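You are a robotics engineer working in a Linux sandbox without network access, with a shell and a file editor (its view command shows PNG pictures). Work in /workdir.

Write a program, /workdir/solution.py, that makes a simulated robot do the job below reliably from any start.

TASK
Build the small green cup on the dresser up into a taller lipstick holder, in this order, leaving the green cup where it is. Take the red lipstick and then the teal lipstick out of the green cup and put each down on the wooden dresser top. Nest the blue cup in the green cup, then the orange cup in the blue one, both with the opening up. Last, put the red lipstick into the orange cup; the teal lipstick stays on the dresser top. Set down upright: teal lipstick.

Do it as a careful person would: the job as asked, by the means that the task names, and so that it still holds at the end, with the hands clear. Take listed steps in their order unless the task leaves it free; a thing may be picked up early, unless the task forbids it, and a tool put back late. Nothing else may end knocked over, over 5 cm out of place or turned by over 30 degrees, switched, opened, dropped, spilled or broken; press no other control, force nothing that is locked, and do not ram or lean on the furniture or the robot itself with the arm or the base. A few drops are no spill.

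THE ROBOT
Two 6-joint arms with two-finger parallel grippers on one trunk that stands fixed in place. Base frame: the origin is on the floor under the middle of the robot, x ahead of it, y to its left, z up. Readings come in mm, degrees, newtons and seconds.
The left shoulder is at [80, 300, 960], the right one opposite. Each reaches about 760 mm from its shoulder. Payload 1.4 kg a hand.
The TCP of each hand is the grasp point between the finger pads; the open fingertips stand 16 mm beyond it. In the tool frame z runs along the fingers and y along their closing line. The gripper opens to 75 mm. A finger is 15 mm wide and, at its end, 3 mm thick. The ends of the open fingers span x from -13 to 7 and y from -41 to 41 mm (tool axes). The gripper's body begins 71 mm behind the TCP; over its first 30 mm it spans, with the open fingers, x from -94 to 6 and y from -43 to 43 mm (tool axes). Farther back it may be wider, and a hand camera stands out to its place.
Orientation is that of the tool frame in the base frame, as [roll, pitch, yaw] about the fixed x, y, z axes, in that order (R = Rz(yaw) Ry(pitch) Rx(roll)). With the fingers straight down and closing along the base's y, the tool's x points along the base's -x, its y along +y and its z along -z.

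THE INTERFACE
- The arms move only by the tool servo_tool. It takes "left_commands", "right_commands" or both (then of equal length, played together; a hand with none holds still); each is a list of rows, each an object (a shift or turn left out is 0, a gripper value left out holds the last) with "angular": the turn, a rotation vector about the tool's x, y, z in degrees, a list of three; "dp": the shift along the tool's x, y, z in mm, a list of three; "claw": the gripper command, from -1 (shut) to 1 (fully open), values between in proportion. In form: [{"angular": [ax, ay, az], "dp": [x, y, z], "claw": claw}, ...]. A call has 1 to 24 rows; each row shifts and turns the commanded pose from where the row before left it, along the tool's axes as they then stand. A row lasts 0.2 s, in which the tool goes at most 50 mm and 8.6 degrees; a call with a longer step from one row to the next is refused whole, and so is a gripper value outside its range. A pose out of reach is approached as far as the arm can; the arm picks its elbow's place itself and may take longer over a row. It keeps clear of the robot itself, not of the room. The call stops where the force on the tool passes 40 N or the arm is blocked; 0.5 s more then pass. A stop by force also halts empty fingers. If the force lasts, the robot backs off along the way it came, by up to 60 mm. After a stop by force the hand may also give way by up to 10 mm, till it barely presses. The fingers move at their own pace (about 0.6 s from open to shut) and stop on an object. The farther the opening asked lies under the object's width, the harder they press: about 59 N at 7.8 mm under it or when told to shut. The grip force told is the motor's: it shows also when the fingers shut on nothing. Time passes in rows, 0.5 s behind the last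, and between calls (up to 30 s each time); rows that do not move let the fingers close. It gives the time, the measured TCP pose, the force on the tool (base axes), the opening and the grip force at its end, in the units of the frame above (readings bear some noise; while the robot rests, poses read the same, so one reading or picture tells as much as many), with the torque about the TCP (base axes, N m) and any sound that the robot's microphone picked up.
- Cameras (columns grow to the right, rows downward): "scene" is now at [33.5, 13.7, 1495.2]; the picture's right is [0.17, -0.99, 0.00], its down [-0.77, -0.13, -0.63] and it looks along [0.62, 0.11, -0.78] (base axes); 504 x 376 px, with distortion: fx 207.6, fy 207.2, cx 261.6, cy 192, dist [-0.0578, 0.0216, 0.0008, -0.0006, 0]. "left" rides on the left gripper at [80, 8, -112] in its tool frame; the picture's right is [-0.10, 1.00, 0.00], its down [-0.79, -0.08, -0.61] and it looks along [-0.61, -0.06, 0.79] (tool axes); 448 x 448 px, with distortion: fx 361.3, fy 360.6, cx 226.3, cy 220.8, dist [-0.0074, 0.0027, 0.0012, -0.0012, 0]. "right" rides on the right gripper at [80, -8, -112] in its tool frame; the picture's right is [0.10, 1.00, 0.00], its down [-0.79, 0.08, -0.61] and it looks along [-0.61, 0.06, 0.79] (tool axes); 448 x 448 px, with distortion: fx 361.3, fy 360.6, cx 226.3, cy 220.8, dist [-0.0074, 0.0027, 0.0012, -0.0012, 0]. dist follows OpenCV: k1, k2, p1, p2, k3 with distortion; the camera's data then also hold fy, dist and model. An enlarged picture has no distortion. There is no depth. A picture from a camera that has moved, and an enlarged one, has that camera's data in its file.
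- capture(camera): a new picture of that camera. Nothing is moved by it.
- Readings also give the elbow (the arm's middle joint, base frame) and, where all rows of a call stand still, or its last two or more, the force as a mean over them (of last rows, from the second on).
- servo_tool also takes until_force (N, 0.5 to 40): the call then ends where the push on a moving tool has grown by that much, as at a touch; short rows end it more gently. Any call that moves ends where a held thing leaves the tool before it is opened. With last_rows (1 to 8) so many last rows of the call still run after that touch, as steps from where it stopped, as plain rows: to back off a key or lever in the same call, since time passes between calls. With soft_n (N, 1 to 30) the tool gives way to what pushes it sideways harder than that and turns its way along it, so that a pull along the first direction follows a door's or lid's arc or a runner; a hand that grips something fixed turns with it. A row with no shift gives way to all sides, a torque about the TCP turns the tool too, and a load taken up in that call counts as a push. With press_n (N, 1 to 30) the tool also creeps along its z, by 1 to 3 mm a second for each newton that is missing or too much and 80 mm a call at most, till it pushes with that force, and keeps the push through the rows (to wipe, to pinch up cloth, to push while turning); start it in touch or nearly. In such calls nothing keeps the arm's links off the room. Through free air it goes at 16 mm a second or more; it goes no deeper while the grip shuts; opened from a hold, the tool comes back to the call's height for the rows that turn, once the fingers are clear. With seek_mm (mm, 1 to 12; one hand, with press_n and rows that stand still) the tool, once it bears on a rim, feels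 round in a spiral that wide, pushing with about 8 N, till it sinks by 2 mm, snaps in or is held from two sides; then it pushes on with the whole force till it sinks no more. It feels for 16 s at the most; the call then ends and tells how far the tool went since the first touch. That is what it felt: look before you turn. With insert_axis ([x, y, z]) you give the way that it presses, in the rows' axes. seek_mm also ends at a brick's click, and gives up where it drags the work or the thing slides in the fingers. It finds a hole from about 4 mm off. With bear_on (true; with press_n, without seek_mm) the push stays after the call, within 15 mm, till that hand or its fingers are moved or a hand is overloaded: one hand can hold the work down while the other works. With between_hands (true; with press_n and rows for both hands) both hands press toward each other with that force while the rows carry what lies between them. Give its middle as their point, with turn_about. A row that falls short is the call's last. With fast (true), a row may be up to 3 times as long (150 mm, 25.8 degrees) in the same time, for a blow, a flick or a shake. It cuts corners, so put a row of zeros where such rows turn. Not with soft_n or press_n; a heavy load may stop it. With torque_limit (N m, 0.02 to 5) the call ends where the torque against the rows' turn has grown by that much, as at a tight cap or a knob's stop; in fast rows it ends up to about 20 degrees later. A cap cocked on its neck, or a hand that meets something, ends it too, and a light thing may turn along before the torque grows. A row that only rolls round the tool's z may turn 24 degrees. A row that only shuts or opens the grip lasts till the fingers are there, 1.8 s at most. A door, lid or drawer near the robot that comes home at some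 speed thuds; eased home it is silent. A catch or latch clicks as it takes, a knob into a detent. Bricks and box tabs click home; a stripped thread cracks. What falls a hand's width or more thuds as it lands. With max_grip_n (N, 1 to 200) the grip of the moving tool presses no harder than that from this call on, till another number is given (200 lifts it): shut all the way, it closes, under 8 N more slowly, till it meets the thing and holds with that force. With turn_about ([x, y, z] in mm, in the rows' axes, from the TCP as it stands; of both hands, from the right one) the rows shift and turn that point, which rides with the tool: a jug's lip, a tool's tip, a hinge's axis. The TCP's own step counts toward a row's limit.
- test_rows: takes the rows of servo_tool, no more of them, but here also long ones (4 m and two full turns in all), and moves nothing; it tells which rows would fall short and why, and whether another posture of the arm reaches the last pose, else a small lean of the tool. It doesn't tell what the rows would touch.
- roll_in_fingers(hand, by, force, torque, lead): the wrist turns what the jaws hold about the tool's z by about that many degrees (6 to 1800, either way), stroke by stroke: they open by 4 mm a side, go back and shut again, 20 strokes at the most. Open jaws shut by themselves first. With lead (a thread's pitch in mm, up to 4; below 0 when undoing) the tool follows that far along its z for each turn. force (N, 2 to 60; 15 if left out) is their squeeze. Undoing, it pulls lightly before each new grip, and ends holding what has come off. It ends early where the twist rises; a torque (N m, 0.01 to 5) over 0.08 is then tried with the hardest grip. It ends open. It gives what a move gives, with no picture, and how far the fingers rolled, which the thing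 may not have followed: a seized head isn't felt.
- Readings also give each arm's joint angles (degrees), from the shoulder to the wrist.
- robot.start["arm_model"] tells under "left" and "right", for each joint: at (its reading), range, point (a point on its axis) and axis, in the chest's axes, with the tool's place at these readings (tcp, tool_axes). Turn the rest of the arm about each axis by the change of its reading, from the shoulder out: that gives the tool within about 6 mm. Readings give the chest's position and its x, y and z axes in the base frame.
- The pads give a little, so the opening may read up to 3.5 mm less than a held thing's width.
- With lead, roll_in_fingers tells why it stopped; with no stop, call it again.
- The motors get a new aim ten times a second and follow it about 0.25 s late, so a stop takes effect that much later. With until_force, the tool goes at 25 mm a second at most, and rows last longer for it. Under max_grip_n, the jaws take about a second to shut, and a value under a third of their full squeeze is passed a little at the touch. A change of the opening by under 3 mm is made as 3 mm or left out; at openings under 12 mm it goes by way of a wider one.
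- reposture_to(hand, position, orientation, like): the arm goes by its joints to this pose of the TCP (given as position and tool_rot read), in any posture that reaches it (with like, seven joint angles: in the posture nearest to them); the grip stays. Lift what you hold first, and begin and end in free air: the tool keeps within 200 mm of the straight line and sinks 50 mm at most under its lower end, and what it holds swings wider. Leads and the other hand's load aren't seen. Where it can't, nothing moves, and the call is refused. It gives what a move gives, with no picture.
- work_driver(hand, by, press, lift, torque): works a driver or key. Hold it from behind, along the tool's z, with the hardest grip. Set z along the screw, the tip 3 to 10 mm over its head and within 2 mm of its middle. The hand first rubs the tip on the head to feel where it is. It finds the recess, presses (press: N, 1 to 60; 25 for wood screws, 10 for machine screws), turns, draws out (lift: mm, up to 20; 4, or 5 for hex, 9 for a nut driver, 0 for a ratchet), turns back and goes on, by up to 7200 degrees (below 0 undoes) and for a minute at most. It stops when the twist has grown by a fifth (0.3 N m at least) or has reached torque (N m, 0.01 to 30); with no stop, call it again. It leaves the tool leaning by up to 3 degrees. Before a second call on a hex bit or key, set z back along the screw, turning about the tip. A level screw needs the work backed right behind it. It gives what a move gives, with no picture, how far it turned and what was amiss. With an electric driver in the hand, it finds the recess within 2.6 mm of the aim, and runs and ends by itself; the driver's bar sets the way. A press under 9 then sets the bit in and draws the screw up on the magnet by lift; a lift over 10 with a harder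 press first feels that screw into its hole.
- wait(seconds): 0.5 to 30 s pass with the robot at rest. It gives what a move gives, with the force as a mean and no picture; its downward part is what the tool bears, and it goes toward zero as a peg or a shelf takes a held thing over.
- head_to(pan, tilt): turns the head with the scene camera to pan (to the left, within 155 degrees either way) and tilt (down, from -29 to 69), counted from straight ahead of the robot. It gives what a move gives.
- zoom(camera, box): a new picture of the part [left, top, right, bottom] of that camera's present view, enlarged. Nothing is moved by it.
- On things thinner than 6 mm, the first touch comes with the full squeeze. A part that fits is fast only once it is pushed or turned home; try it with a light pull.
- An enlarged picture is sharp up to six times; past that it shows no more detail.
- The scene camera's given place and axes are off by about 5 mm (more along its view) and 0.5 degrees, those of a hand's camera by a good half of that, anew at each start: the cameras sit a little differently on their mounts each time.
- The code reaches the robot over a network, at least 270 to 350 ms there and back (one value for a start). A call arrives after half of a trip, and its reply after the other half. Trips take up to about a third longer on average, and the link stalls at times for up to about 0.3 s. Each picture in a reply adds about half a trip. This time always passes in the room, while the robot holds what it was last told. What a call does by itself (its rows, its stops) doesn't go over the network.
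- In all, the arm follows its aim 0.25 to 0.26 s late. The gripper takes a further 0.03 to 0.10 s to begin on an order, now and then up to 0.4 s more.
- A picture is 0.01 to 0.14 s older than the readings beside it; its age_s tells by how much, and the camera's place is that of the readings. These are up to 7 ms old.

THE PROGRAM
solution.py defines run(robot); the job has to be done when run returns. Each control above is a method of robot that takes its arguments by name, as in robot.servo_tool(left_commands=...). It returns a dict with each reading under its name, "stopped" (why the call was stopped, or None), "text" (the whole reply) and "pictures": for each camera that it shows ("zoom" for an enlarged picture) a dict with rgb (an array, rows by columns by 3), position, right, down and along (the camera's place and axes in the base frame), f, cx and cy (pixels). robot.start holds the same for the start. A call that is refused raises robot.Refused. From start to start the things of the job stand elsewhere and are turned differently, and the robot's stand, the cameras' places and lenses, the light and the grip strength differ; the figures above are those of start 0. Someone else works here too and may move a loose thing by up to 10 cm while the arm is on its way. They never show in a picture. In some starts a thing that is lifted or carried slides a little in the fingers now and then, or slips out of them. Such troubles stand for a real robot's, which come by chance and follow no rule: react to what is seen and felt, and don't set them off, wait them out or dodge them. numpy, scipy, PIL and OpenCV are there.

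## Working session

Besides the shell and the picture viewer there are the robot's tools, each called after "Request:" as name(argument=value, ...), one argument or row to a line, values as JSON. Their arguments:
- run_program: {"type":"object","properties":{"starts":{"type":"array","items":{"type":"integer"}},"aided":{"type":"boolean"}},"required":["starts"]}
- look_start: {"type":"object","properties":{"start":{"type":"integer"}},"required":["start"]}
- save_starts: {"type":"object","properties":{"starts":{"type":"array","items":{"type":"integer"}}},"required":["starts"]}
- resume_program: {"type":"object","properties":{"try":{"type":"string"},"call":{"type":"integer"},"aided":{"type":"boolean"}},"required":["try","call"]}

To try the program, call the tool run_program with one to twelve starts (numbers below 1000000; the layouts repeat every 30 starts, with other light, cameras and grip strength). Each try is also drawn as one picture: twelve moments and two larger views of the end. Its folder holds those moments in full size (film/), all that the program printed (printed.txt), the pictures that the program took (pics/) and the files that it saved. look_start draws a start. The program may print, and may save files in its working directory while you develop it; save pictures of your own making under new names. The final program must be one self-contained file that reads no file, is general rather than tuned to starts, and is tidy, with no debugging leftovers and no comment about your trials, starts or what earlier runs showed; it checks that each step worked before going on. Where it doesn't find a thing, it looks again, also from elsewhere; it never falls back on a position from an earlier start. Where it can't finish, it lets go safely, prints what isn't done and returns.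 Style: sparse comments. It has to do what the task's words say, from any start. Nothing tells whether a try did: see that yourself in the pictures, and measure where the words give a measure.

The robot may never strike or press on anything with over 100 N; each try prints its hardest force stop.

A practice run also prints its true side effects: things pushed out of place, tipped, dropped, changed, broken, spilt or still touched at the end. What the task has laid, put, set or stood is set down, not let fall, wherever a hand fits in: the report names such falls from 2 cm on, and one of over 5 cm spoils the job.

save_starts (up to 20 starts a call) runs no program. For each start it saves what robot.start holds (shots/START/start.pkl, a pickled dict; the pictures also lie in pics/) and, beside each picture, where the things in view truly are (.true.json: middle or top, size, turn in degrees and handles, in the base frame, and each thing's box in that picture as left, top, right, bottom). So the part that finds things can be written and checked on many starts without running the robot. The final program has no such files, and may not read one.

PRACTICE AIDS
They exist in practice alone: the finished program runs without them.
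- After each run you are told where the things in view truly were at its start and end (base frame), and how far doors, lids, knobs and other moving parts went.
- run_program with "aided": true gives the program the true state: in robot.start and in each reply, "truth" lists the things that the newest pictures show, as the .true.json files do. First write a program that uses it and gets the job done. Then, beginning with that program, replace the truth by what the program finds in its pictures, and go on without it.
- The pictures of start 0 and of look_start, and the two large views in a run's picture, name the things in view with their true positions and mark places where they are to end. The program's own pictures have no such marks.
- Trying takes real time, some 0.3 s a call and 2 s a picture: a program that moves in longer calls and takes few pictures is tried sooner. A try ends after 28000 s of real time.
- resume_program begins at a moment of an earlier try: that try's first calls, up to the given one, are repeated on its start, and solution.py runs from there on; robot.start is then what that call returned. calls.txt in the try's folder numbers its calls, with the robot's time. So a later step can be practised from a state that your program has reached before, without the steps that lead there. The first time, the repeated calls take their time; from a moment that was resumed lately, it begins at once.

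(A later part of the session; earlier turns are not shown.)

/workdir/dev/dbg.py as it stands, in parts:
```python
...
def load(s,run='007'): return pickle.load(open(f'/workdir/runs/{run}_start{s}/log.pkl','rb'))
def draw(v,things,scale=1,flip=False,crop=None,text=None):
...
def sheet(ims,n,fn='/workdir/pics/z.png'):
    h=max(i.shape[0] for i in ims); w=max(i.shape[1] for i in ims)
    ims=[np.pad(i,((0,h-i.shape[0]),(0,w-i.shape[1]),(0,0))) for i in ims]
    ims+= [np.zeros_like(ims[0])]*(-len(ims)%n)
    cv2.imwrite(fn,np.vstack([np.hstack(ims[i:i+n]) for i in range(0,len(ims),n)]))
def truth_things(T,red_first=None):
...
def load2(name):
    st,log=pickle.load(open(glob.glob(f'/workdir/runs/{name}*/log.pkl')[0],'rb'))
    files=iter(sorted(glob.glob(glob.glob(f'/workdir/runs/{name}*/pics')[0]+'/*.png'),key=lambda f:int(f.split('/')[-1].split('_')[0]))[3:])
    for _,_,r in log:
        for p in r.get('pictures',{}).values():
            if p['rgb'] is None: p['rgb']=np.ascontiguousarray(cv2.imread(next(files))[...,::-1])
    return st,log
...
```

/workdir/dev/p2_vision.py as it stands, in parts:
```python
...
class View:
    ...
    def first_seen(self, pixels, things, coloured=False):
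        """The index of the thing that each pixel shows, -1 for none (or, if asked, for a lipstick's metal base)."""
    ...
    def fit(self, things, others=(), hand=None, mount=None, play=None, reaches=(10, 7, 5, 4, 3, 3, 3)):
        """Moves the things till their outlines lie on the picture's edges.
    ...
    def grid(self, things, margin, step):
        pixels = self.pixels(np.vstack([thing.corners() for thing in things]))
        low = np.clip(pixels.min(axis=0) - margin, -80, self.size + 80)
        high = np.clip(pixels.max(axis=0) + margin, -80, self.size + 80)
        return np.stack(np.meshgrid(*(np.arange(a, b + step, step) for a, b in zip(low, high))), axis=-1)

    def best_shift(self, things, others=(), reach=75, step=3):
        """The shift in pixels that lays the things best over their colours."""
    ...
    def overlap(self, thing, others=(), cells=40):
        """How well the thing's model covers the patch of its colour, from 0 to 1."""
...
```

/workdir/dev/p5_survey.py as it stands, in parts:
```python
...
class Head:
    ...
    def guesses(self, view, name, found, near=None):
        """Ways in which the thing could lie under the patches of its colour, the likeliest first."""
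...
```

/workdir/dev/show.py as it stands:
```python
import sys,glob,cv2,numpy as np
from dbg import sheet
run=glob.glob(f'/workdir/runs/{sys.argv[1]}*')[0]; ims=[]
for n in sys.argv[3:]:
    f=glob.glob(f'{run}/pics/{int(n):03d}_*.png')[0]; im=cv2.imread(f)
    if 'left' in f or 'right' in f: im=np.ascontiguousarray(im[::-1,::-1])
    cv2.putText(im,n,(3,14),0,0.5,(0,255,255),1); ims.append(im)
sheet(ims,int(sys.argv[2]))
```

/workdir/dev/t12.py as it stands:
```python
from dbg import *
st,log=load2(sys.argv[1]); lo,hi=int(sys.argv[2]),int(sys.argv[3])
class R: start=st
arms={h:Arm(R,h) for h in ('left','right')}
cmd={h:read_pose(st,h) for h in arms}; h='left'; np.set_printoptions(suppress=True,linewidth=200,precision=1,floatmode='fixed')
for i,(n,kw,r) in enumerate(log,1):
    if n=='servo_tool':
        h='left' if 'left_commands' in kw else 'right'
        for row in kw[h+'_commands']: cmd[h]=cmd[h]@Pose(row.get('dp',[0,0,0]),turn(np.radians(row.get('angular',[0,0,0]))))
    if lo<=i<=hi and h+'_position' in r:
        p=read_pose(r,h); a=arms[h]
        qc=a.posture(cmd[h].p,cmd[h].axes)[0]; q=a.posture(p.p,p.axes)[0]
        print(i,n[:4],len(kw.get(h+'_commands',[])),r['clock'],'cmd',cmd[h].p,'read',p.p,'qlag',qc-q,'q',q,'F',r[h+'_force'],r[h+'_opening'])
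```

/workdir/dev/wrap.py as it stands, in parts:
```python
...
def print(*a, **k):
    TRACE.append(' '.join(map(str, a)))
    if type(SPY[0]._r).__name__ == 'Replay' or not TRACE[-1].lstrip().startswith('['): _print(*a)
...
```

```bash
cd /workdir/dev; head -30 ../runs/011_start23/trace.txt; cat > t13.py <<'E'
from dbg import *
st,log=pickle.load(open(glob.glob(f'/workdir/runs/{sys.argv[1]}*/log.pkl')[0],'rb'))
lo,hi=int(sys.argv[2]),int(sys.argv[3]); k=2
for i,(n,kw,r) in enumerate(log,1):
    k+=len(r.get('pictures',{}))
    if lo<=i<=hi and r.get('pictures'):
        print(i,n,'pic',k,' | '.join(f"{t['name'][:6]} {np.round(t['centre']).astype(int).tolist()}/{t.get('tilt')}" for t in r.get('truth',[]) if t['name'] in('dosing cup','stacking cup','lid')))
E
python3 t13.py 011_start23 1 40; python3 t12.py 011_start23 10 30; ls ../runs/011_start23
```

```text
[1]     move 1 miss [-0.2, -0.3, 0.5] 0.4
[2]     move 1 miss [0.7, 0.2, 1.3] 0.8
[9] survey green:None[685.2, 63.8, 864.7]/0 blue:None[580.5, 255.7, 869.2]/0 orange:None[586.2, -74.4, 864.2]/0 teal:green[680.8, 52.2, 883.6]/0 red:green[686.1, 75.1, 883.4]/0
[10]     move 1 miss [0.2, 0.7, -0.8] 0.3
[11]   look True [643.5, 149.1, 947.3] az -51 tilt 64 err [4.2, 7.4, -10.2] sc [0.97, 0.91, 0.95] chi 1
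[12]     move 1 miss [1.0, -0.5, 1.1] 0.4
[13]   look True [663.2, 107.2, 928.6] az -52 tilt 65 err [5.1, 7.7, -10.7] sc [0.95, 0.9, 0.96] chi 0
[14]     move 1 miss [0.0, 1.1, -0.4] 0.2
[15]   look True [676.9, 88.2, 915.7] az -52 tilt 65 err [5.4, 8.1, -11.2] sc [0.89, 0.95] chi 0
[17]     move 1 miss [-0.9, -0.0, -5.9] 0.7
[18]   look True [674.9, 87.8, 966.6] az -53 tilt 64 err [5.3, 8.4, -11.7] sc [0.98] chi 0 held [20.8, 0.4, 27.2] lean 0.8 [0.97, 1.0, 0.89, 0.59] TRUE-est [-1.4, -5.6, 0.5] tilt 1
[18] took red left [677.0, 86.9, 917.8] az -52 tilt 65 opening 20.4
[19]     move 1 miss [-0.2, -0.4, 0.1] 0.1
[20]   look False [708.3, 156.7, 937.5] az -8 tilt 65 err [2.7, 10.1, -11.8] held [20.8, 0.4, 27.2] lean 0.1 [0.72, 0.73, 0.49, 0.19] TRUE-est [-0.9, -6.8, 1.5] tilt 1
[21]     move 1 miss [2.7, -0.5, 12.8] 1.9
[22]   look False [711.5, 156.1, 929.2] az -8 tilt 66 err [2.8, 10.1, -12.0] held [20.8, 0.4, 27.2] lean 1.9 [0.62, 0.63, 0.81, 0.31] TRUE-est [-0.6, -7.0, 2.2] tilt 2
[25]     lower True of 35.8: [1.2, 1.1, 1.0] middle [731.1, 153.4, 900.4]
[27]     move 1 miss [-1.8, 0.3, -5.2] 1.1
[27] let go at [725.0, 155.0, 877.5] in None
[28]     move 1 miss [-0.6, -0.2, 1.0] 0.1
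[40] survey green:None[727.2, 145.8, 864.6]/0 orange:None[586.3, -74.4, 864.2]/0 teal:green[721.6, 135.4, 883.7]/0 red:green[734.5, 153.4, 883.5]/0
Looking again: the blue one is not to be seen.
[55] survey green:None[727.0, 146.0, 864.6]/0 orange:None[586.1, -74.2, 864.2]/0 teal:green[721.4, 135.6, 883.8]/0 red:green[734.3, 153.5, 883.5]/0
Looking again: the blue one is not to be seen.
[70] survey green:None[727.0, 146.1, 864.6]/0 orange:None[586.1, -74.2, 864.2]/0 teal:green[721.4, 135.7, 883.7]/0 red:green[734.2, 153.6, 883.4]/0
Looking again: the blue one is not to be seen.
[85] survey green:None[727.3, 146.0, 864.6]/0 orange:None[586.1, -74.1, 864.2]/0 teal:green[721.5, 135.5, 883.8]/0 red:green[734.5, 153.5, 883.5]/0
Looking again: the blue one is not to be seen.
[100] survey green:None[727.2, 146.0, 864.6]/0 orange:None[586.3, -74.3, 864.2]/0 teal:green[721.6, 135.5, 883.7]/0 red:green[734.5, 153.5, 883.4]/0
Looking again: the blue one is not to be seen.
5 capture pic 3 dosing [579, 251, 870]/0 | stacki [683, 59, 865]/0 | stacki [583, -78, 865]/0
6 zoom pic 4 dosing [579, 251, 870]/0 | stacki [683, 59, 865]/0 | stacki [583, -78, 865]/0
7 zoom pic 5 dosing [579, 251, 870]/0 | stacki [683, 59, 865]/0 | stacki [583, -78, 865]/0
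8 zoom pic 6 dosing [579, 251, 870]/0 | stacki [683, 59, 865]/0 | stacki [583, -78, 865]/0
9 zoom pic 7 dosing [579, 251, 870]/0 | stacki [683, 59, 865]/0 | stacki [583, -78, 865]/0
11 capture pic 8 dosing [579, 251, 870]/0 | stacki [683, 59, 865]/0 | stacki [583, -78, 865]/0 | lid [686, 70, 897]/0 | lid [680, 48, 897]/0
13 capture pic 9 dosing [581, 241, 875]/17 | stacki [683, 59, 865]/0 | stacki [583, -78, 865]/0 | lid [686, 70, 897]/0 | lid [680, 48, 897]/0
15 capture pic 10 dosing [587, 218, 874]/55 | stacki [683, 59, 865]/0 | stacki [583, -78, 865]/0 | lid [686, 70, 897]/0 | lid [680, 48, 897]/0
18 capture pic 11 dosing [595, 194, 867]/85 | stacki [683, 59, 865]/0 | stacki [583, -78, 865]/0 | lid [683, 70, 950]/1 | lid [680, 48, 897]/0
20 capture pic 12 dosing [595, 194, 867]/85 | stacki [714, 136, 865]/0 | stacki [583, -78, 865]/0 | lid [723, 148, 922]/1 | lid [711, 125, 897]/0
22 capture pic 13 dosing [595, 194, 867]/85 | stacki [719, 137, 865]/0 | stacki [583, -78, 865]/0 | lid [727, 147, 915]/2 | lid [715, 125, 897]/1
29 zoom pic 14 dosing [595, 194, 867]/85 | stacki [725, 141, 865]/0 | stacki [583, -78, 865]/0
30 zoom pic 15 dosing [595, 194, 867]/85 | stacki [725, 141, 865]/0 | stacki [583, -78, 865]/0
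31 zoom pic 16 dosing [595, 194, 867]/85 | stacki [725, 141, 865]/0 | stacki [583, -78, 865]/0
32 zoom pic 17 dosing [595, 194, 867]/85 | stacki [725, 141, 865]/0 | stacki [583, -78, 865]/0
35 capture pic 18 dosing [595, 194, 867]/85 | stacki [725, 141, 865]/0 | stacki [583, -78, 865]/0
36 zoom pic 19 dosing [595, 194, 867]/85 | stacki [725, 141, 865]/0 | stacki [583, -78, 865]/0
39 capture pic 20 dosing [595, 194, 867]/85 | stacki [725, 141, 865]/0 | stacki [583, -78, 865]/0
40 zoom pic 21 dosing [595, 194, 867]/85 | stacki [725, 141, 865]/0 | stacki [583, -78, 865]/0
10 serv 18 15.8 cmd [639.5 137.7 953.7] read [640.1 141.1 958.0] qlag [-0.3 -0.6  0.3 -0.3  0.1  0.3] q [ -6.2  49.5 -62.3 -19.7  41.0  23.8] F [-7.2, 0.6, -1.3] 75.0
12 serv 6 18.4 cmd [659.7  96.9 935.8] read [658.7  98.9 939.9] qlag [-0.2 -0.8  0.6 -0.0 -0.1 -0.2] q [-10.2  42.3 -54.8 -17.7  38.9  20.5] F [-7.3, 1.8, -0.1] 75.0
14 serv 5 20.9 cmd [672.0  76.9 921.7] read [672.5  80.0 927.0] qlag [-0.3 -0.8  0.7 -0.6 -0.2 -0.2] q [-11.8  36.7 -47.5 -19.1  37.6  19.1] F [-13.3, 3.2, -0.1] 75.0
16 serv 1 26.2 cmd [672.0  76.9 921.7] read [671.9  78.5 924.6] qlag [-0.1 -0.6  0.7 -0.5  0.0  0.1] q [-12.0  36.5 -47.5 -19.2  37.3  18.9] F [-1.9, 1.7, 0.6] 20.4
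17 serv 8 28.7 cmd [670.4  76.2 993.6] read [670.4  78.6 978.9] qlag [-0.3  0.9  1.0 -0.5 -0.3 -0.1] q [-12.0  38.0 -37.5 -31.4  37.3  18.8] F [-3.3, 0.1, -2.9] 20.4
19 serv 10 32.3 cmd [708.7 143.7 947.8] read [706.6 146.3 949.9] qlag [-0.2 -0.7  0.6  0.4 -0.2 -0.2] q [-14.2  42.3 -54.1 -11.8  -4.4  -4.2] F [-3.7, 1.4, 0.1] 20.4
21 serv 5 34.6 cmd [705.4 145.8 918.1] read [709.4 146.3 941.8] qlag [-0.1 -1.6 -0.3 -0.8  0.1 -0.1] q [-14.1  41.9 -56.8  -6.7  -4.3  -4.2] F [-5.8, 1.6, 2.6] 20.4
23 serv 1 36.2 cmd [706.3 145.3 921.6] read [710.0 145.4 942.4] qlag [-0.1 -1.3 -0.6 -0.3  0.1 -0.1] q [-14.2  41.9 -57.1  -5.9  -4.3  -4.2] F [3.2, -0.8, 2.2] 20.4
24 serv 1 37.2 cmd [706.4 145.8 919.1] read [711.3 145.8 942.3] qlag [-0.1 -1.3 -1.0 -0.3  0.2  0.1] q [-14.1  41.7 -57.0  -5.4  -4.2  -4.2] F [2.2, -0.2, 2.6] 20.4
25 serv 1 38.2 cmd [709.1 145.6 925.1] read [711.3 145.5 942.2] qlag [ 0.0 -1.2 -0.2 -0.5  0.3  0.0] q [-14.2  41.7 -57.1  -5.2  -4.4  -4.3] F [-6.9, 2.4, 2.0] 20.4
26 serv 1 40.5 cmd [709.1 145.6 925.1] read [712.8 146.1 946.0] qlag [-0.1 -1.4 -0.2 -1.0  0.1 -0.0] q [-14.0  41.8 -57.1  -4.7  -4.2  -4.2] F [-0.4, 0.0, 0.0] 75.0
27 serv 7 42.8 cmd [655.1 152.5 971.7] read [655.9 154.2 962.6] qlag [-0.2  1.0 -0.4  0.6 -0.2 -0.2] q [-14.8  55.7 -76.1  -0.6  -4.9  -4.4] F [5.7, -0.5, -0.8] 75.0
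28 serv 14 46.4 cmd [299.0 339.7 955.3] read [302.1 339.7 955.8] qlag [ 0.3  0.6 -0.4 -0.3  0.3  0.3] q [  11.1  111.5 -115.1  -59.3    4.0    4.9] F [3.2, -0.7, 1.6] 75.0
calls.txt
film
film.png
log.pkl
pics
printed.txt
solution.py
trace.txt
```

```bash
cd /workdir/dev; cat ../runs/011_start0/trace.txt | grep -v "    move" | cut -c1-230
```

```text
[9] survey green:None[650.3, 119.7, 864.6]/0 blue:None[668.2, 262.1, 869.1]/0 orange:None[588.2, -45.8, 864.1]/0 teal:green[638.7, 125.2, 883.2]/0 red:green[659.0, 114.0, 883.4]/0
  [11] look setback: the red one is not where it was ([np.float64(0.9509111298009532), np.float64(0.9300010913456291), np.float64(0.05142857142857143)], np.float64(2.1513862347877564))
  [11] take setback: the red one is not where it was 
Looking again: the red one is not where it was.
[18] survey green:None[650.2, 119.7, 864.6]/0 blue:None[668.4, 262.1, 869.1]/0 orange:None[588.2, -45.8, 864.1]/0 teal:green[638.5, 125.1, 883.5]/0 red:green[658.9, 114.0, 883.4]/0
  [20] look setback: the red one is not where it was ([np.float64(0.9583366653338664), np.float64(0.9019749835418038), np.float64(0.0)], np.float64(1.9862261514729178))
  [20] take setback: the red one is not where it was 
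Looking again: the red one is not where it was.
[27] survey green:None[650.3, 119.7, 864.6]/0 blue:None[668.2, 262.2, 869.1]/0 orange:None[588.2, -45.8, 864.1]/0 teal:green[638.3, 125.1, 883.7]/0 red:green[658.9, 114.0, 883.4]/0
[29]   look True [598.4, 148.5, 941.9] az -30 tilt 65 err [2.6, -2.8, -11.4] sc [0.95, 0.91] chi 2
[31]   look True [629.3, 131.1, 923.6] az -30 tilt 65 err [2.6, -4.1, -11.8] sc [0.91, 0.95] chi 0
[33]   look True [650.2, 117.1, 912.9] az -30 tilt 66 err [2.3, -4.4, -12.0] sc [0.89, 0.94] chi 0
[36]   look True [648.9, 115.8, 960.8] az -30 tilt 64 err [3.1, -5.7, -11.6] sc [0.67] chi 0 held [23.4, -0.3, 20.8] lean 1.0 [0.49, 0.87, 1.28, 1.9] TRUE-est [-1.9, 7.6, -0.2] tilt 2
[36] took red left [651.1, 118.4, 911.8] az -30 tilt 65 opening 20.5
[38]   look False [686.3, 23.2, 939.6] az -23 tilt 64 err [1.7, -5.5, -12.2] held [23.3, -0.3, 20.8] lean 0.4 [0.77, 0.73, 0.51, 0.19] TRUE-est [-1.0, 8.2, 1.0] tilt 1
[40]   look False [685.0, 23.0, 915.1] az -23 tilt 64 err [1.4, -5.3, -12.2] held [23.4, -0.4, 20.7] lean 0.1 [0.84, 0.85, 0.11, 0.12] TRUE-est [-0.5, 8.3, 1.5] tilt 1
[46]     lower True of 21.5: [-4.7, -7.1, -7.9, -8.6, -7.3, -8.4] middle [694.5, 18.6, 876.7]
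[48] let go at [695.0, 20.0, 877.5] in None
[53] survey green:None[649.4, 120.4, 864.6]/0 blue:None[668.3, 262.1, 869.1]/0 orange:None[588.1, -45.8, 864.1]/0 teal:green[637.7, 126.1, 883.1]/0 red:None[693.9, 20.1, 877.4]/0
[55]   look True [561.7, 147.7, 939.5] az -14 tilt 65 err [1.4, -3.5, -11.4] sc [0.94, 0.93] chi 0
[57]   look True [607.2, 132.6, 924.9] az -15 tilt 65 err [0.7, -6.4, -11.7] sc [0.89, 0.94] chi 1
[59]   look True [631.6, 129.0, 911.6] az -15 tilt 66 err [0.7, -6.9, -11.8] sc [0.9, 0.92] chi 0
[62]   look False [632.6, 129.8, 966.4] az -15 tilt 65 err [1.5, -7.1, -11.9] held [24.4, -0.4, 19.5] lean 0.7 [0.86, 0.94, 1.42, 1.06] TRUE-est [-2.7, 6.5, 1.4] tilt 1
[62] took teal left [629.0, 128.4, 911.5] az -15 tilt 65 opening 20.2
[64]   look True [746.7, 226.8, 938.2] az 7 tilt 65 err [1.1, -10.3, -11.3] sc [0.59] chi 0 held [24.4, -0.5, 19.6] lean 0.3 [0.86, 0.91, 1.68, 0.66] TRUE-est [-4.2, 6.6, 1.7] tilt 1
[66]   look False [745.4, 228.4, 916.8] az 7 tilt 65 err [0.8, -10.2, -11.2] held [24.4, -0.5, 19.7] lean 0.3 [0.68, 0.71, 1.3, 2.59] TRUE-est [-4.1, 5.8, 2.1] tilt 1
[73]     lower True of 22.9: [-6.4, -7.8, -8.9, -10.5, -10.2, -10.5, -10.6] middle [756.0, 229.1, 875.9]
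[75] let go at [755.0, 230.0, 877.5] in None
[80] survey green:None[646.4, 121.7, 864.5]/0 blue:None[668.3, 262.1, 869.1]/0 orange:None[588.2, -45.8, 864.1]/0 teal:None[751.3, 228.8, 877.2]/0 red:None[694.0, 20.1, 877.5]/0
[82]   look True [601.8, 263.2, 942.9] az 0 tilt 50 err [0.5, -6.8, -10.0] sc [0.86] chi 0
[84]   look True [637.6, 261.0, 912.8] az -0 tilt 50 err [0.2, -8.8, -9.9] sc [0.77] chi 1
[86]   look True [659.7, 261.7, 895.0] az -0 tilt 50 err [0.1, -9.5, -9.7] sc [0.77] chi 0
[89]   look False [660.6, 262.0, 917.9] az 0 tilt 50 err [0.4, -9.5, -9.7] held [15.5, 0.2, 21.9] lean 0.3 [0.78, 0.78, 0.02, 0.06] TRUE-est [-0.4, 6.7, -0.9] tilt 0
[89] took blue left [660.5, 262.2, 894.1] az -0 tilt 50 opening 58.0
[91]   look True [583.2, 208.6, 960.0] az -14 tilt 49 err [0.3, -5.5, -10.6] sc [0.89] chi 1 held [15.7, 0.3, 21.7] lean 0.6 [0.8, 0.78, 0.01, 0.08] TRUE-est [1.6, 6.4, 1.0] tilt 1
[95]   look True [639.0, 122.6, 950.9] az -16 tilt 50 err [-0.3, -6.9, -10.7] sc [0.9] chi 0 held [15.6, 0.3, 21.8] lean 0.1 [0.73, 0.73, 0.02, 0.09] TRUE-est [0.5, 6.7, -0.9] tilt 0
[97]   look True [638.2, 122.9, 927.5] az -16 tilt 50 err [-0.0, -7.1, -9.2] sc [0.93] chi 1 held [15.5, 0.3, 21.8] lean 0.2 [0.79, 0.84, 0.06, 1.77] TRUE-est [0.3, 6.5, -0.5] tilt 1
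[103]     lower True of 21.7: [-5.9, -5.9, -6.6, -7.0, -7.1, -6.8] middle [648.1, 120.1, 894.7]
[105] let go at [646.3, 121.6, 893.7] in green
[110] survey green:None[649.0, 119.6, 864.6]/0 blue:green[648.5, 119.5, 894.2]/0 orange:None[588.2, -45.8, 864.1]/0 teal:None[751.4, 228.8, 877.2]/0 red:None[693.9, 20.0, 877.4]/0
[112]   look True [535.1, -12.5, 933.8] az -29 tilt 51 err [1.5, -2.8, -11.2] sc [0.82] chi 1
[114]   look True [561.1, -31.9, 904.0] az -30 tilt 50 err [0.5, -4.3, -11.2] sc [0.85] chi 0
[116]   look True [577.3, -41.2, 884.7] az -30 tilt 50 err [0.2, -5.1, -11.3] sc [0.66] chi 0
[119]   look True [578.0, -41.3, 902.1] az -31 tilt 49 err [-0.3, -5.5, -12.0] sc [0.81] chi 0 held [10.0, 0.2, 18.6] lean 0.5 [0.76, 0.71, 4.46, 3.21] TRUE-est [0.3, 7.0, -0.4] tilt 1
[119] took orange left [581.3, -41.8, 884.1] az -30 tilt 50 opening 55.1
[121]   look True [580.2, 203.2, 985.4] az -15 tilt 49 err [0.1, -7.3, -9.5] sc [0.92, 0.88] chi 1 held [11.2, -0.5, 14.6] lean 1.6 [0.23, 0.48, 1.15, 3.93] TRUE-est [1.3, 5.6, 0.6] tilt 5
[126]   look True [643.7, 123.9, 971.4] az -15 tilt 50 err [0.0, -5.6, -10.2] sc [0.87] chi 1 held [10.3, -1.3, 15.0] lean 3.4 [0.39, 0.85, 3.46, 0.88] TRUE-est [1.0, 6.6, -0.9] tilt 3
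[129]   look True [643.5, 121.5, 972.5] az -12 tilt 49 err [0.3, -5.4, -9.2] sc [0.88] chi 0 held [10.3, -1.3, 15.0] lean 0.1 [0.8, 0.8, 0.06, 0.02] TRUE-est [1.1, 6.9, -1.0] tilt 0
[131]   look True [642.9, 121.6, 952.1] az -12 tilt 49 err [0.5, -4.9, -9.1] sc [0.9, 0.77] chi 0 held [10.2, -1.2, 15.1] lean 0.4 [0.86, 0.88, 0.06, 1.97] TRUE-est [0.5, 6.7, -0.5] tilt 1
[137]     lower True of 17.2: [-7.0, -6.3, -7.0, -7.2, -8.2, -8.0] middle [650.8, 119.2, 926.5]
[139] let go at [648.7, 119.3, 931.3] in blue
[143] survey green:None[652.4, 118.4, 864.6]/0 blue:green[652.1, 118.3, 894.6]/1 orange:blue[651.0, 118.1, 925.9]/0 teal:None[751.6, 228.9, 877.2]/0 red:None[694.1, 20.0, 877.4]/0
[145]   look True [617.8, 17.5, 942.4] az -0 tilt 66 err [-0.8, -4.1, -9.2] sc [0.92] chi 0
[147]   look True [659.9, 20.2, 919.2] az 0 tilt 66 err [-1.2, -7.1, -9.4] sc [0.81] chi 1
[150]   look True [684.9, 21.7, 906.4] az -0 tilt 65 err [-0.6, -5.4, -9.7] sc [0.79] chi 1
[153]   look False [682.9, 20.0, 920.4] az -0 tilt 63 err [-0.5, -5.4, -9.6] held [20.7, -0.1, 19.3] lean 1.1 [0.78, 0.76, 0.9, 0.15] TRUE-est [-0.2, 8.1, -1.7] tilt 1
[153] took red left [685.2, 20.0, 905.7] az -0 tilt 65 opening 20.2
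[155]   look True [575.6, 172.3, 1030.2] az -15 tilt 64 err [1.6, -7.4, -10.8] sc [0.9] chi 0 held [20.7, -0.2, 19.3] lean 0.7 [0.9, 0.89, 0.28, 0.09] TRUE-est [-1.6, 6.2, 2.3] tilt 0
  [160] look setback: the orange one is not where it was ([np.float64(0.41666666666666663)], np.float64(0.5595518260471477))
Looking again: the orange one is not where it was.
[166] survey green:None[652.5, 118.7, 864.6]/0 blue:green[652.0, 118.4, 893.0]/1 orange:blue[651.7, 118.3, 922.4]/1 teal:None[751.4, 228.8, 877.2]/0 red:orange[646.5, 120.4, 941.9]/0
```

```bash
cd /workdir/dev; cat t9.py; cat t7.py; grep -v "    move" ../runs/011_start5/trace.txt | cut -c1-250 | tail -22
```

```text
from dbg import *
import time,json
exec(open('t7.py').read().split('ims=[]')[0].split('import time')[1])
def azt(P): z = P.axes[:, 2]; return f'{P.p.round().tolist()} az {np.degrees(np.arctan2(z[1], z[0])):.0f} tilt {np.degrees(np.arccos(-z[2])):.0f}'
log,T,moves,st=load(23); _,g=Head(Fake(log)).survey()
for s in range(30):
    st=pickle.load(open(f'/workdir/shots/{s}/start.pkl','rb'))
    T=json.load(open(f'/workdir/shots/{s}/pics/000_scene.true.json'))['things']
    class R: start=st
    arms=[Arm(R,'left'),Arm(R,'right')]
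    try: th=truth_things(T)
    except Exception as e: print(s,e); continue
    th['red'].holder=th['teal'].holder='green'
    top=[t for t in T if 'drawer' in t['name']][0]['handles'][0][0]+21
    g.edge=top; g.room[:]=200; X=g.places[...,0]; g.bare=np.clip(np.minimum(X-top,760-X),0,None)
    pl=Planner(th,g); t=time.time(); out=[]
    for n,c in (('red',None),('teal',None),('blue','green'),('orange','blue'),('red','orange')):
        if c: m,e=th[c].seat(n)[None],[0]
        else: m,e=pl.spots(th[n],[pl.swept(arms,k,'green') for k in ('blue','orange','red') if k!=n and not th[k].holder])
        cost,arm,pick,put=pl.transfer(arms,th[n],m,e,c)
        h=th[n].moved(pick.inverse()); th[n]=placed(n,put.apply(h.middle),UP,c)
        out.append(f'{n[0]} {cost:.1f} {arm.side[0]} {azt(pick)}' + (f' -> {azt(put)}' if not c else ''))
    print(s,round(time.time()-t,1),' | '.join(out))
from dbg import *
import time
class Fake:
    def __init__(s,log): s.log=log; s.start={}
    def head_to(s,**k): pass
    def wait(s,**k): pass
    def capture(s,camera): return {'pictures':{'scene':s.log[0][4]}}
    def zoom(s,camera,box):
        if box[2]-box[0]>150: return {'pictures':{'zoom':s.log[1][4]}}
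        w=View(s.log[0][4]); P=w.at_height(np.array([box[0]+box[2],box[1]+box[3]])/2,870)
        c=min((l[4] for l in s.log[2:5]),key=lambda c:norm(View(c).pixels(P)-[252,188]))
        return {'pictures':{'zoom':c}}
ims=[]
for s in (0,5,14,23):
    log,T,moves,st=load(s)
    h=Head(Fake(log)); t=time.time()
    th,g=h.survey(); t0=truth_things(T)
    print(s,round(time.time()-t,1),h.shift.round(1),g.edge,[(n,t.holder,(t.middle-t0[n].middle).round(1).tolist(),round(t.lean,1)) for n,t in th.items()])
    ims.append(log[1][4]['rgb'][...,::-1])
    H=(g.room==0).sum(2)*5
    ims.append(cv2.resize(cv2.applyColorMap(H[::-1,::-1].astype(np.uint8),cv2.COLORMAP_TURBO),None,fx=2.2,fy=2.2,interpolation=0))
    ims.append(cv2.resize(cv2.applyColorMap((g.bare[::-1,::-1]*2).astype(np.uint8),cv2.COLORMAP_TURBO),None,fx=2.2,fy=2.2,interpolation=0))
    class R: start=st
    a=Arm(R,'left'); from kin import Kin
    K=Kin(st['arm_model']['left'],np.array(st['chest position']))
print(a.links,a.wrist,a.limits.round(0).tolist())
q=np.array([20,40,60,30,120,40.]); p,R_,pts,axs=K.fk(q); ang,pl,ax=a.posture(p,R_); print(ang.round(1),(np.abs((ax*axs).sum(1))).round(3), (K.range-q[:,None]).round(0).tolist(),(a.limits-ang[:,None]).round(0).tolist())
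sheet(ims,3)

During handling of the above exception, another exception occurred:

Traceback (most recent call last):
  File "solution.py", line 1255, in run
    _run(spy)
    ~~~~^^^^^
  File "solution.py", line 1193, in run
    Job(robot).work()
    ~~~~~~~~~~~~~~~^^
  File "solution.py", line 1189, in work
    self.recover()
    ~~~~~~~~~~~~^^
  File "solution.py", line 1174, in recover
    arm.move([here.shifted(-40 * here.axes[:, 2])], pace=12)
    ~~~~~~~~^^^^^^^^^^^^^^^^^^^^^^^^^^^^^^^^^^^^^^^^^^^^^^^^
  File "solution.py", line 1214, in g
    r = f(self, *a, **k)
  File "solution.py", line 574, in move
    raise Setback(f"the {self.side} arm was stopped ({stopped})")
<run_path>.Setback: the left arm was stopped (left hand out of reach, approached as far as the arm can)
```

```bash
cd /workdir/dev; python3 show.py 011_start23 3 14 15 16 17 19 21
```

```text
Traceback (most recent call last):
  File "/workdir/dev/show.py", line 5, in <module>
    f=glob.glob(f'{run}/pics/{int(n):03d}_*.png')[0]; im=cv2.imread(f)
      ~~~~~~~~~~~~~~~~~~~~~~~~~~~~~~~~~~~~~~~~~~~^^^
IndexError: list index out of range
```

View /workdir/pics/z.png

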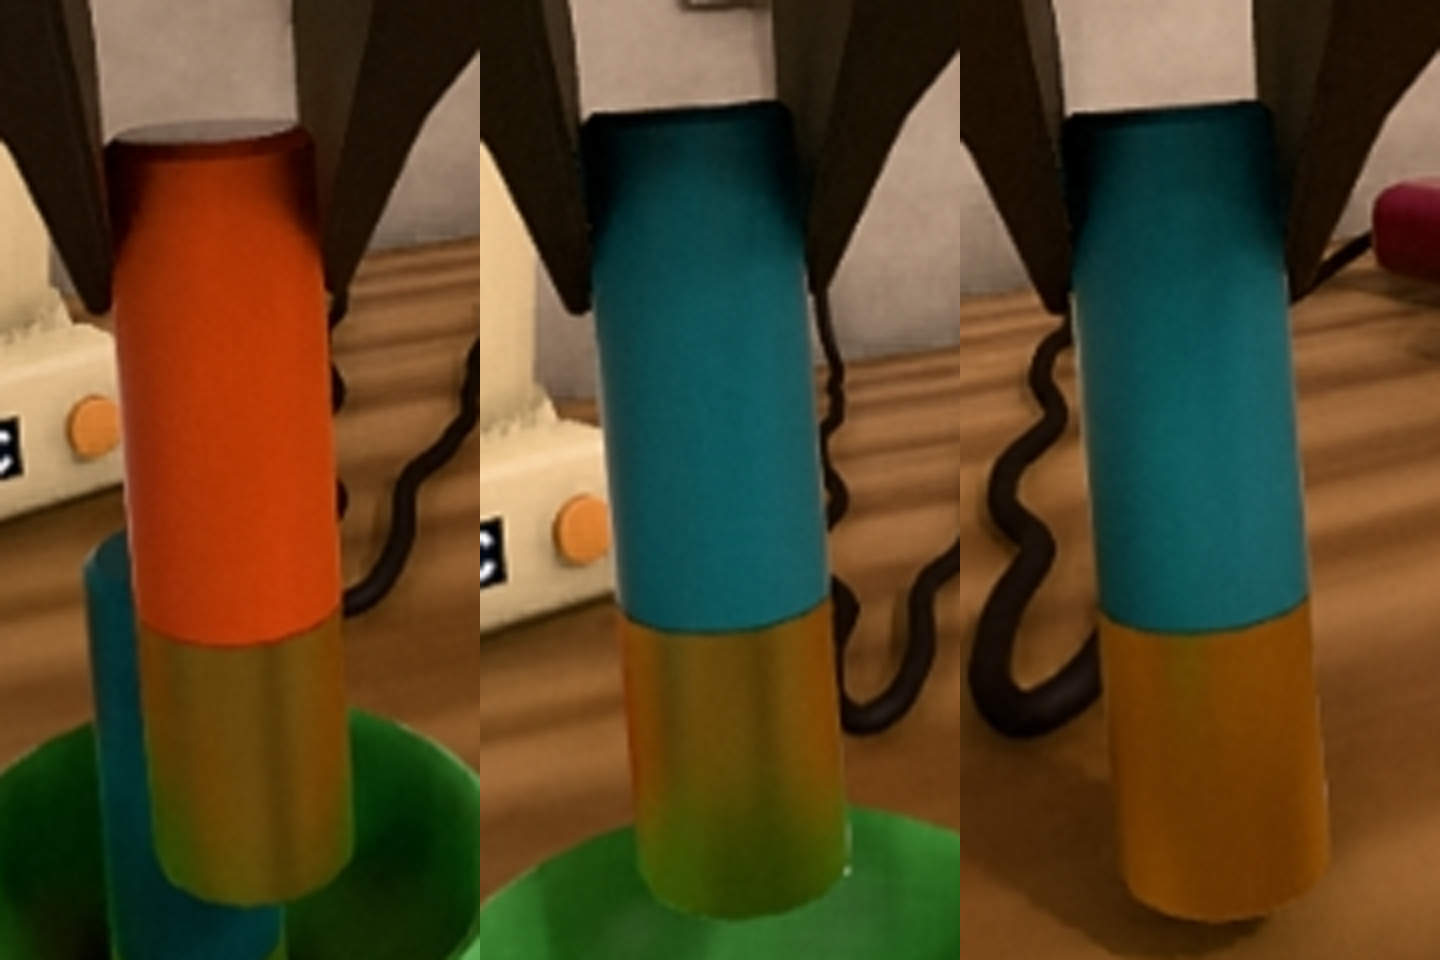

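```bash
cd /workdir/dev; ls ../runs/011_start23/pics/*.png | head -30 | xargs -n1 basename | tr '\n' ' '
```

```text
000_left.png 000_right.png 000_scene.png 006_scene.png 007_zoom.png 008_zoom.png 009_zoom.png 010_zoom.png 013_left.png 015_left.png 018_left.png 022_left.png 025_left.png 027_left.png 036_zoom.png 037_zoom.png 038_zoom.png 039_zoom.png 043_scene.png 044_zoom.png 047_scene.png 048_zoom.png 051_scene.png 052_zoom.png 053_zoom.png 054_zoom.png 055_zoom.png 059_scene.png 060_zoom.png 063_scene.png 
```

```bash
cd /workdir/dev; cat > show.py <<'E'
from dbg import *
st,log=load2(sys.argv[1]); ims=[]
for n in sys.argv[3:]:
    for cam,p in log[int(n)-1][2]['pictures'].items():
        im=np.ascontiguousarray(p['rgb'][::-1,::-1,::-1] if cam in('left','right') else p['rgb'][...,::-1])
        cv2.putText(im,n,(3,14),0,0.5,(0,255,255),1); ims.append(im)
sheet(ims,int(sys.argv[2]))
E
python3 show.py 011_start23 3 29 30 31 32 36 40
```

```text
(no output)
```

View /workdir/pics/z.png

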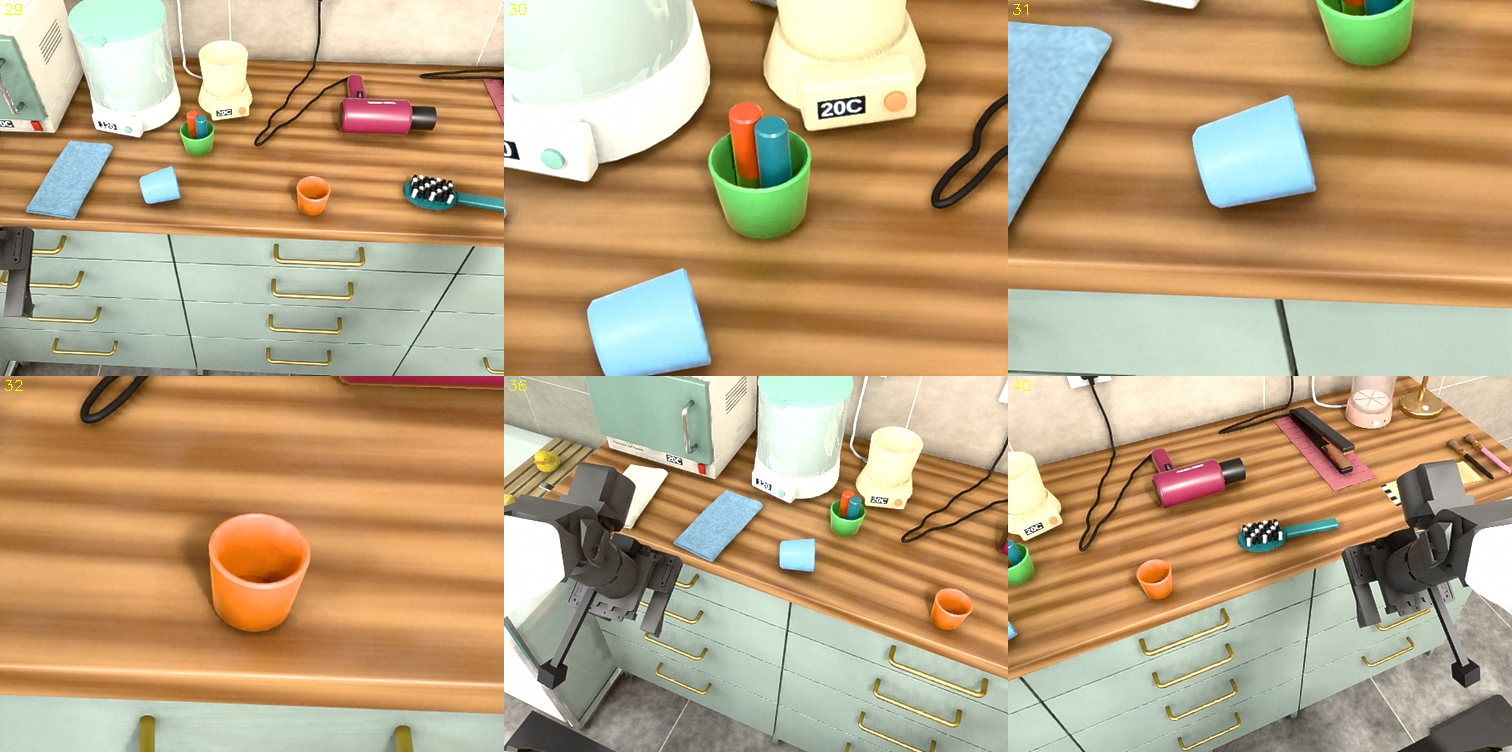

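```bash
cd /workdir/dev; cat > t14.py <<'E'
from dbg import *
st,log=load2('011_start23')
h=Head(None)
v=View(log[30][2]['pictures']['zoom'])
gs=h.guesses(v,'blue',[])
for g in gs[:8]:
    o=v.overlap(g); m0=g.middle.copy(); a0=g.axis.copy()
    (s,n),=v.fit([g],[],reaches=(12,8,5,4,3)); print(m0.round(),a0.round(2),round(o,2),'->',g.middle.round(),g.axis.round(2),round(s,2),n,round(v.overlap(g),2))
sheet([draw(v,[gs[0]],2),np.dstack([v.masks['blue']*255]*3).astype(np.uint8)],2)
E
python3 t14.py
```

```text
[639. 338. 869.] [0. 0. 1.] 0.68 -> [641. 340. 869.] [ 0. -0.  1.] 0.09 12 0.68
[638. 338. 868.] [1.   0.   0.08] 0.7 -> [643. 347. 868.] [ 0.99 -0.07  0.08] 0.49 45 0.8
[638. 338. 868.] [0.94 0.34 0.08] 0.69 -> [642. 340. 868.] [0.95 0.3  0.08] 0.14 14 0.73
[638. 338. 868.] [ 0.94 -0.34  0.08] 0.65 -> [643. 347. 868.] [ 0.99 -0.07  0.09] 0.49 45 0.8
[638. 338. 868.] [-1.    0.    0.08] 0.64 -> [649. 347. 868.] [-0.98  0.17  0.08] 0.35 44 0.79
[639. 338. 869.] [-0. -0. -1.] 0.6 -> [647. 339. 869.] [-0.  0. -1.] 0.12 13 0.64
[638. 338. 868.] [ 0.76 -0.64  0.08] 0.6 -> [642. 338. 868.] [ 0.81 -0.59  0.08] 0.1 11 0.62
[638. 338. 868.] [-0.94  0.34  0.08] 0.61 -> [640. 348. 868.] [-0.98  0.17  0.08] 0.29 35 0.71
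```

View /workdir/pics/z.png

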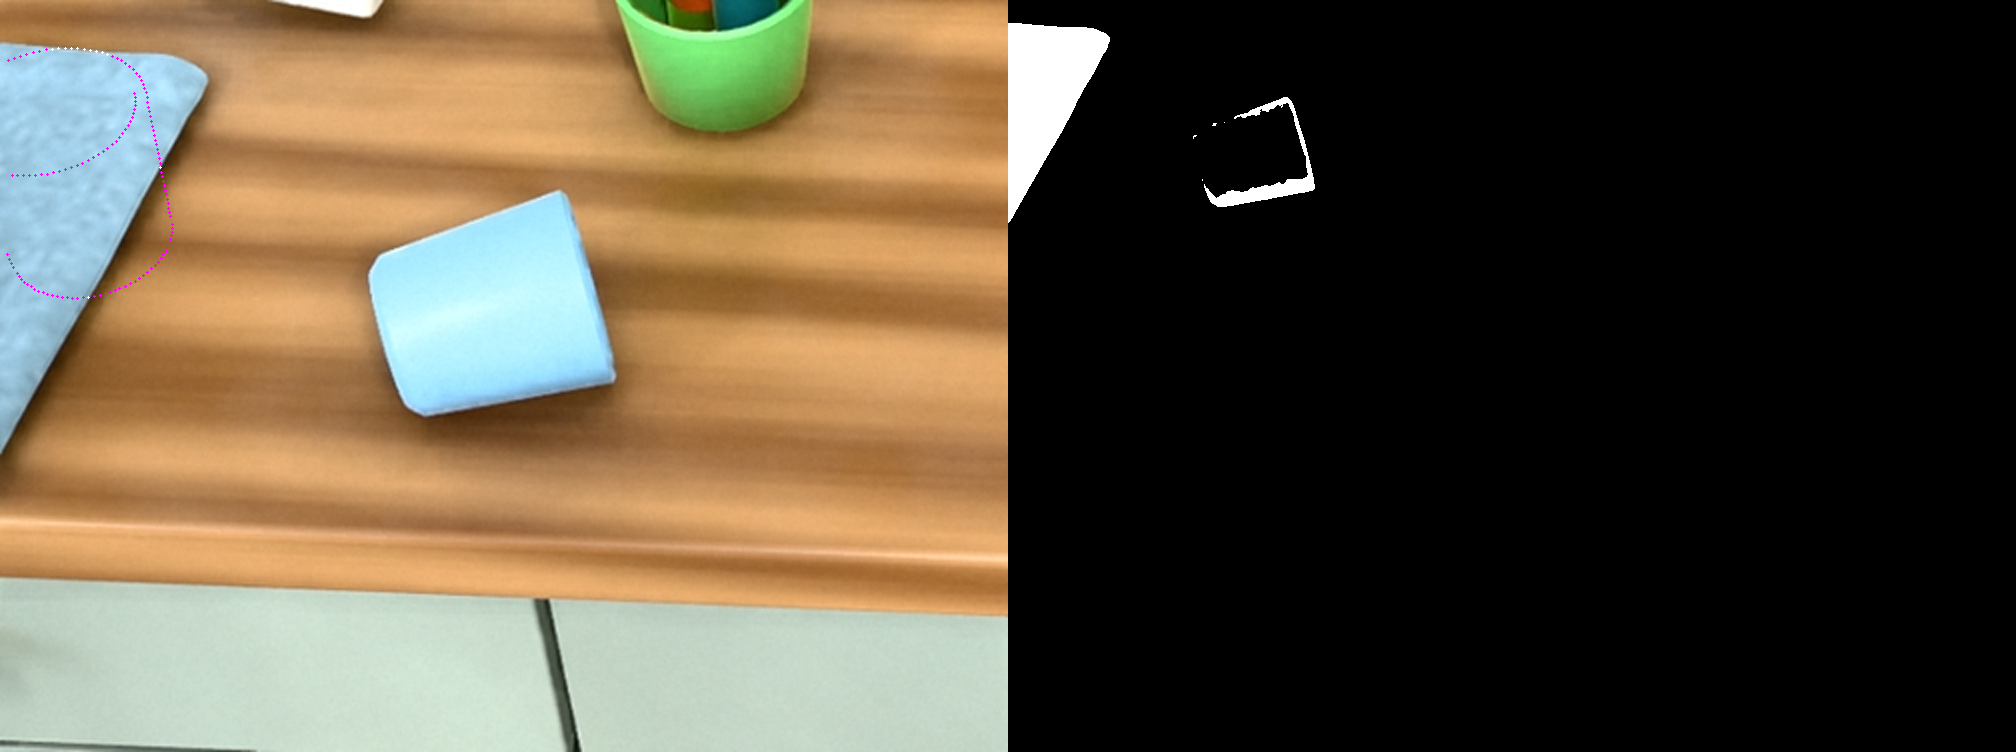

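```bash
cd /workdir/dev; cat > t15.py <<'E'
from dbg import *
st,log=load2('011_start23')
v=View(log[30][2]['pictures']['zoom'])
def hcl(v,m):
    L,a,b=v.lab[m].T; return np.c_[L,np.degrees(np.arctan2(b,a))%360,np.hypot(a,b)]
m=np.zeros(v.rgb.shape[:2],bool); m[135:185,215:285]=1
print(np.percentile(hcl(v,m),[2,20,50,98],axis=0).round().T)
allb={n:[] for n in('blue','teal')}
for s in range(30):
    st=pickle.load(open(f'/workdir/shots/{s}/start.pkl','rb'))
    T=json.load(open(f'/workdir/shots/{s}/pics/000_scene.true.json'))['things']
    th=truth_things(T); v=View(st['pictures']['scene'])
    for n in allb:
        t=th[n]; g=v.grid([t],4,1); sh=v.best_shift([t],[],reach=6,step=1)
        seen=v.first_seen(g,[t]+[o for o in th.values() if o is not t],coloured=True)==0
        seen=ndimage.binary_erosion(seen,iterations=2 if n=='blue' else 1)
        px=np.round(g[seen]+sh).astype(int); m=np.zeros(v.rgb.shape[:2],bool); m[px[:,1],px[:,0]]=1
        allb[n].append(hcl(v,m))
for n in allb:
    A=np.vstack(allb[n]); print(n)
    for lo in range(20,100,10):
        k=(A[:,0]>=lo)&(A[:,0]<lo+10)
        if k.sum()>3: print(lo,k.sum(),'hue',np.percentile(A[k,1],[2,10,50,90,98]).round(),'chroma',np.percentile(A[k,2],[2,50,98]).round())
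E
python3 t15.py
```

```text
[[ 88.  92.  93.  97.]
 [198. 208. 213. 228.]
 [ 15.  18.  19.  24.]]
blue
20 717 hue [234. 241. 250. 260. 264.] chroma [ 8. 18. 25.]
30 1141 hue [234. 240. 252. 260. 264.] chroma [10. 20. 28.]
40 1712 hue [231. 238. 251. 259. 262.] chroma [10. 20. 29.]
50 1761 hue [232. 237. 250. 258. 261.] chroma [13. 21. 30.]
60 1106 hue [229. 235. 250. 258. 260.] chroma [15. 23. 32.]
70 247 hue [230. 235. 251. 258. 260.] chroma [15. 24. 33.]
80 6 hue [234. 238. 244. 250. 253.] chroma [16. 20. 26.]
teal
20 339 hue [148. 164. 191. 210. 216.] chroma [10. 18. 27.]
30 419 hue [121. 163. 197. 214. 219.] chroma [ 9. 20. 28.]
40 277 hue [124. 169. 201. 216. 223.] chroma [11. 21. 28.]
50 41 hue [ 92. 147. 203. 215. 219.] chroma [15. 22. 30.]
60 9 hue [192. 192. 198. 211. 213.] chroma [20. 22. 24.]
70 4 hue [206. 208. 214. 216. 217.] chroma [22. 23. 24.]
```

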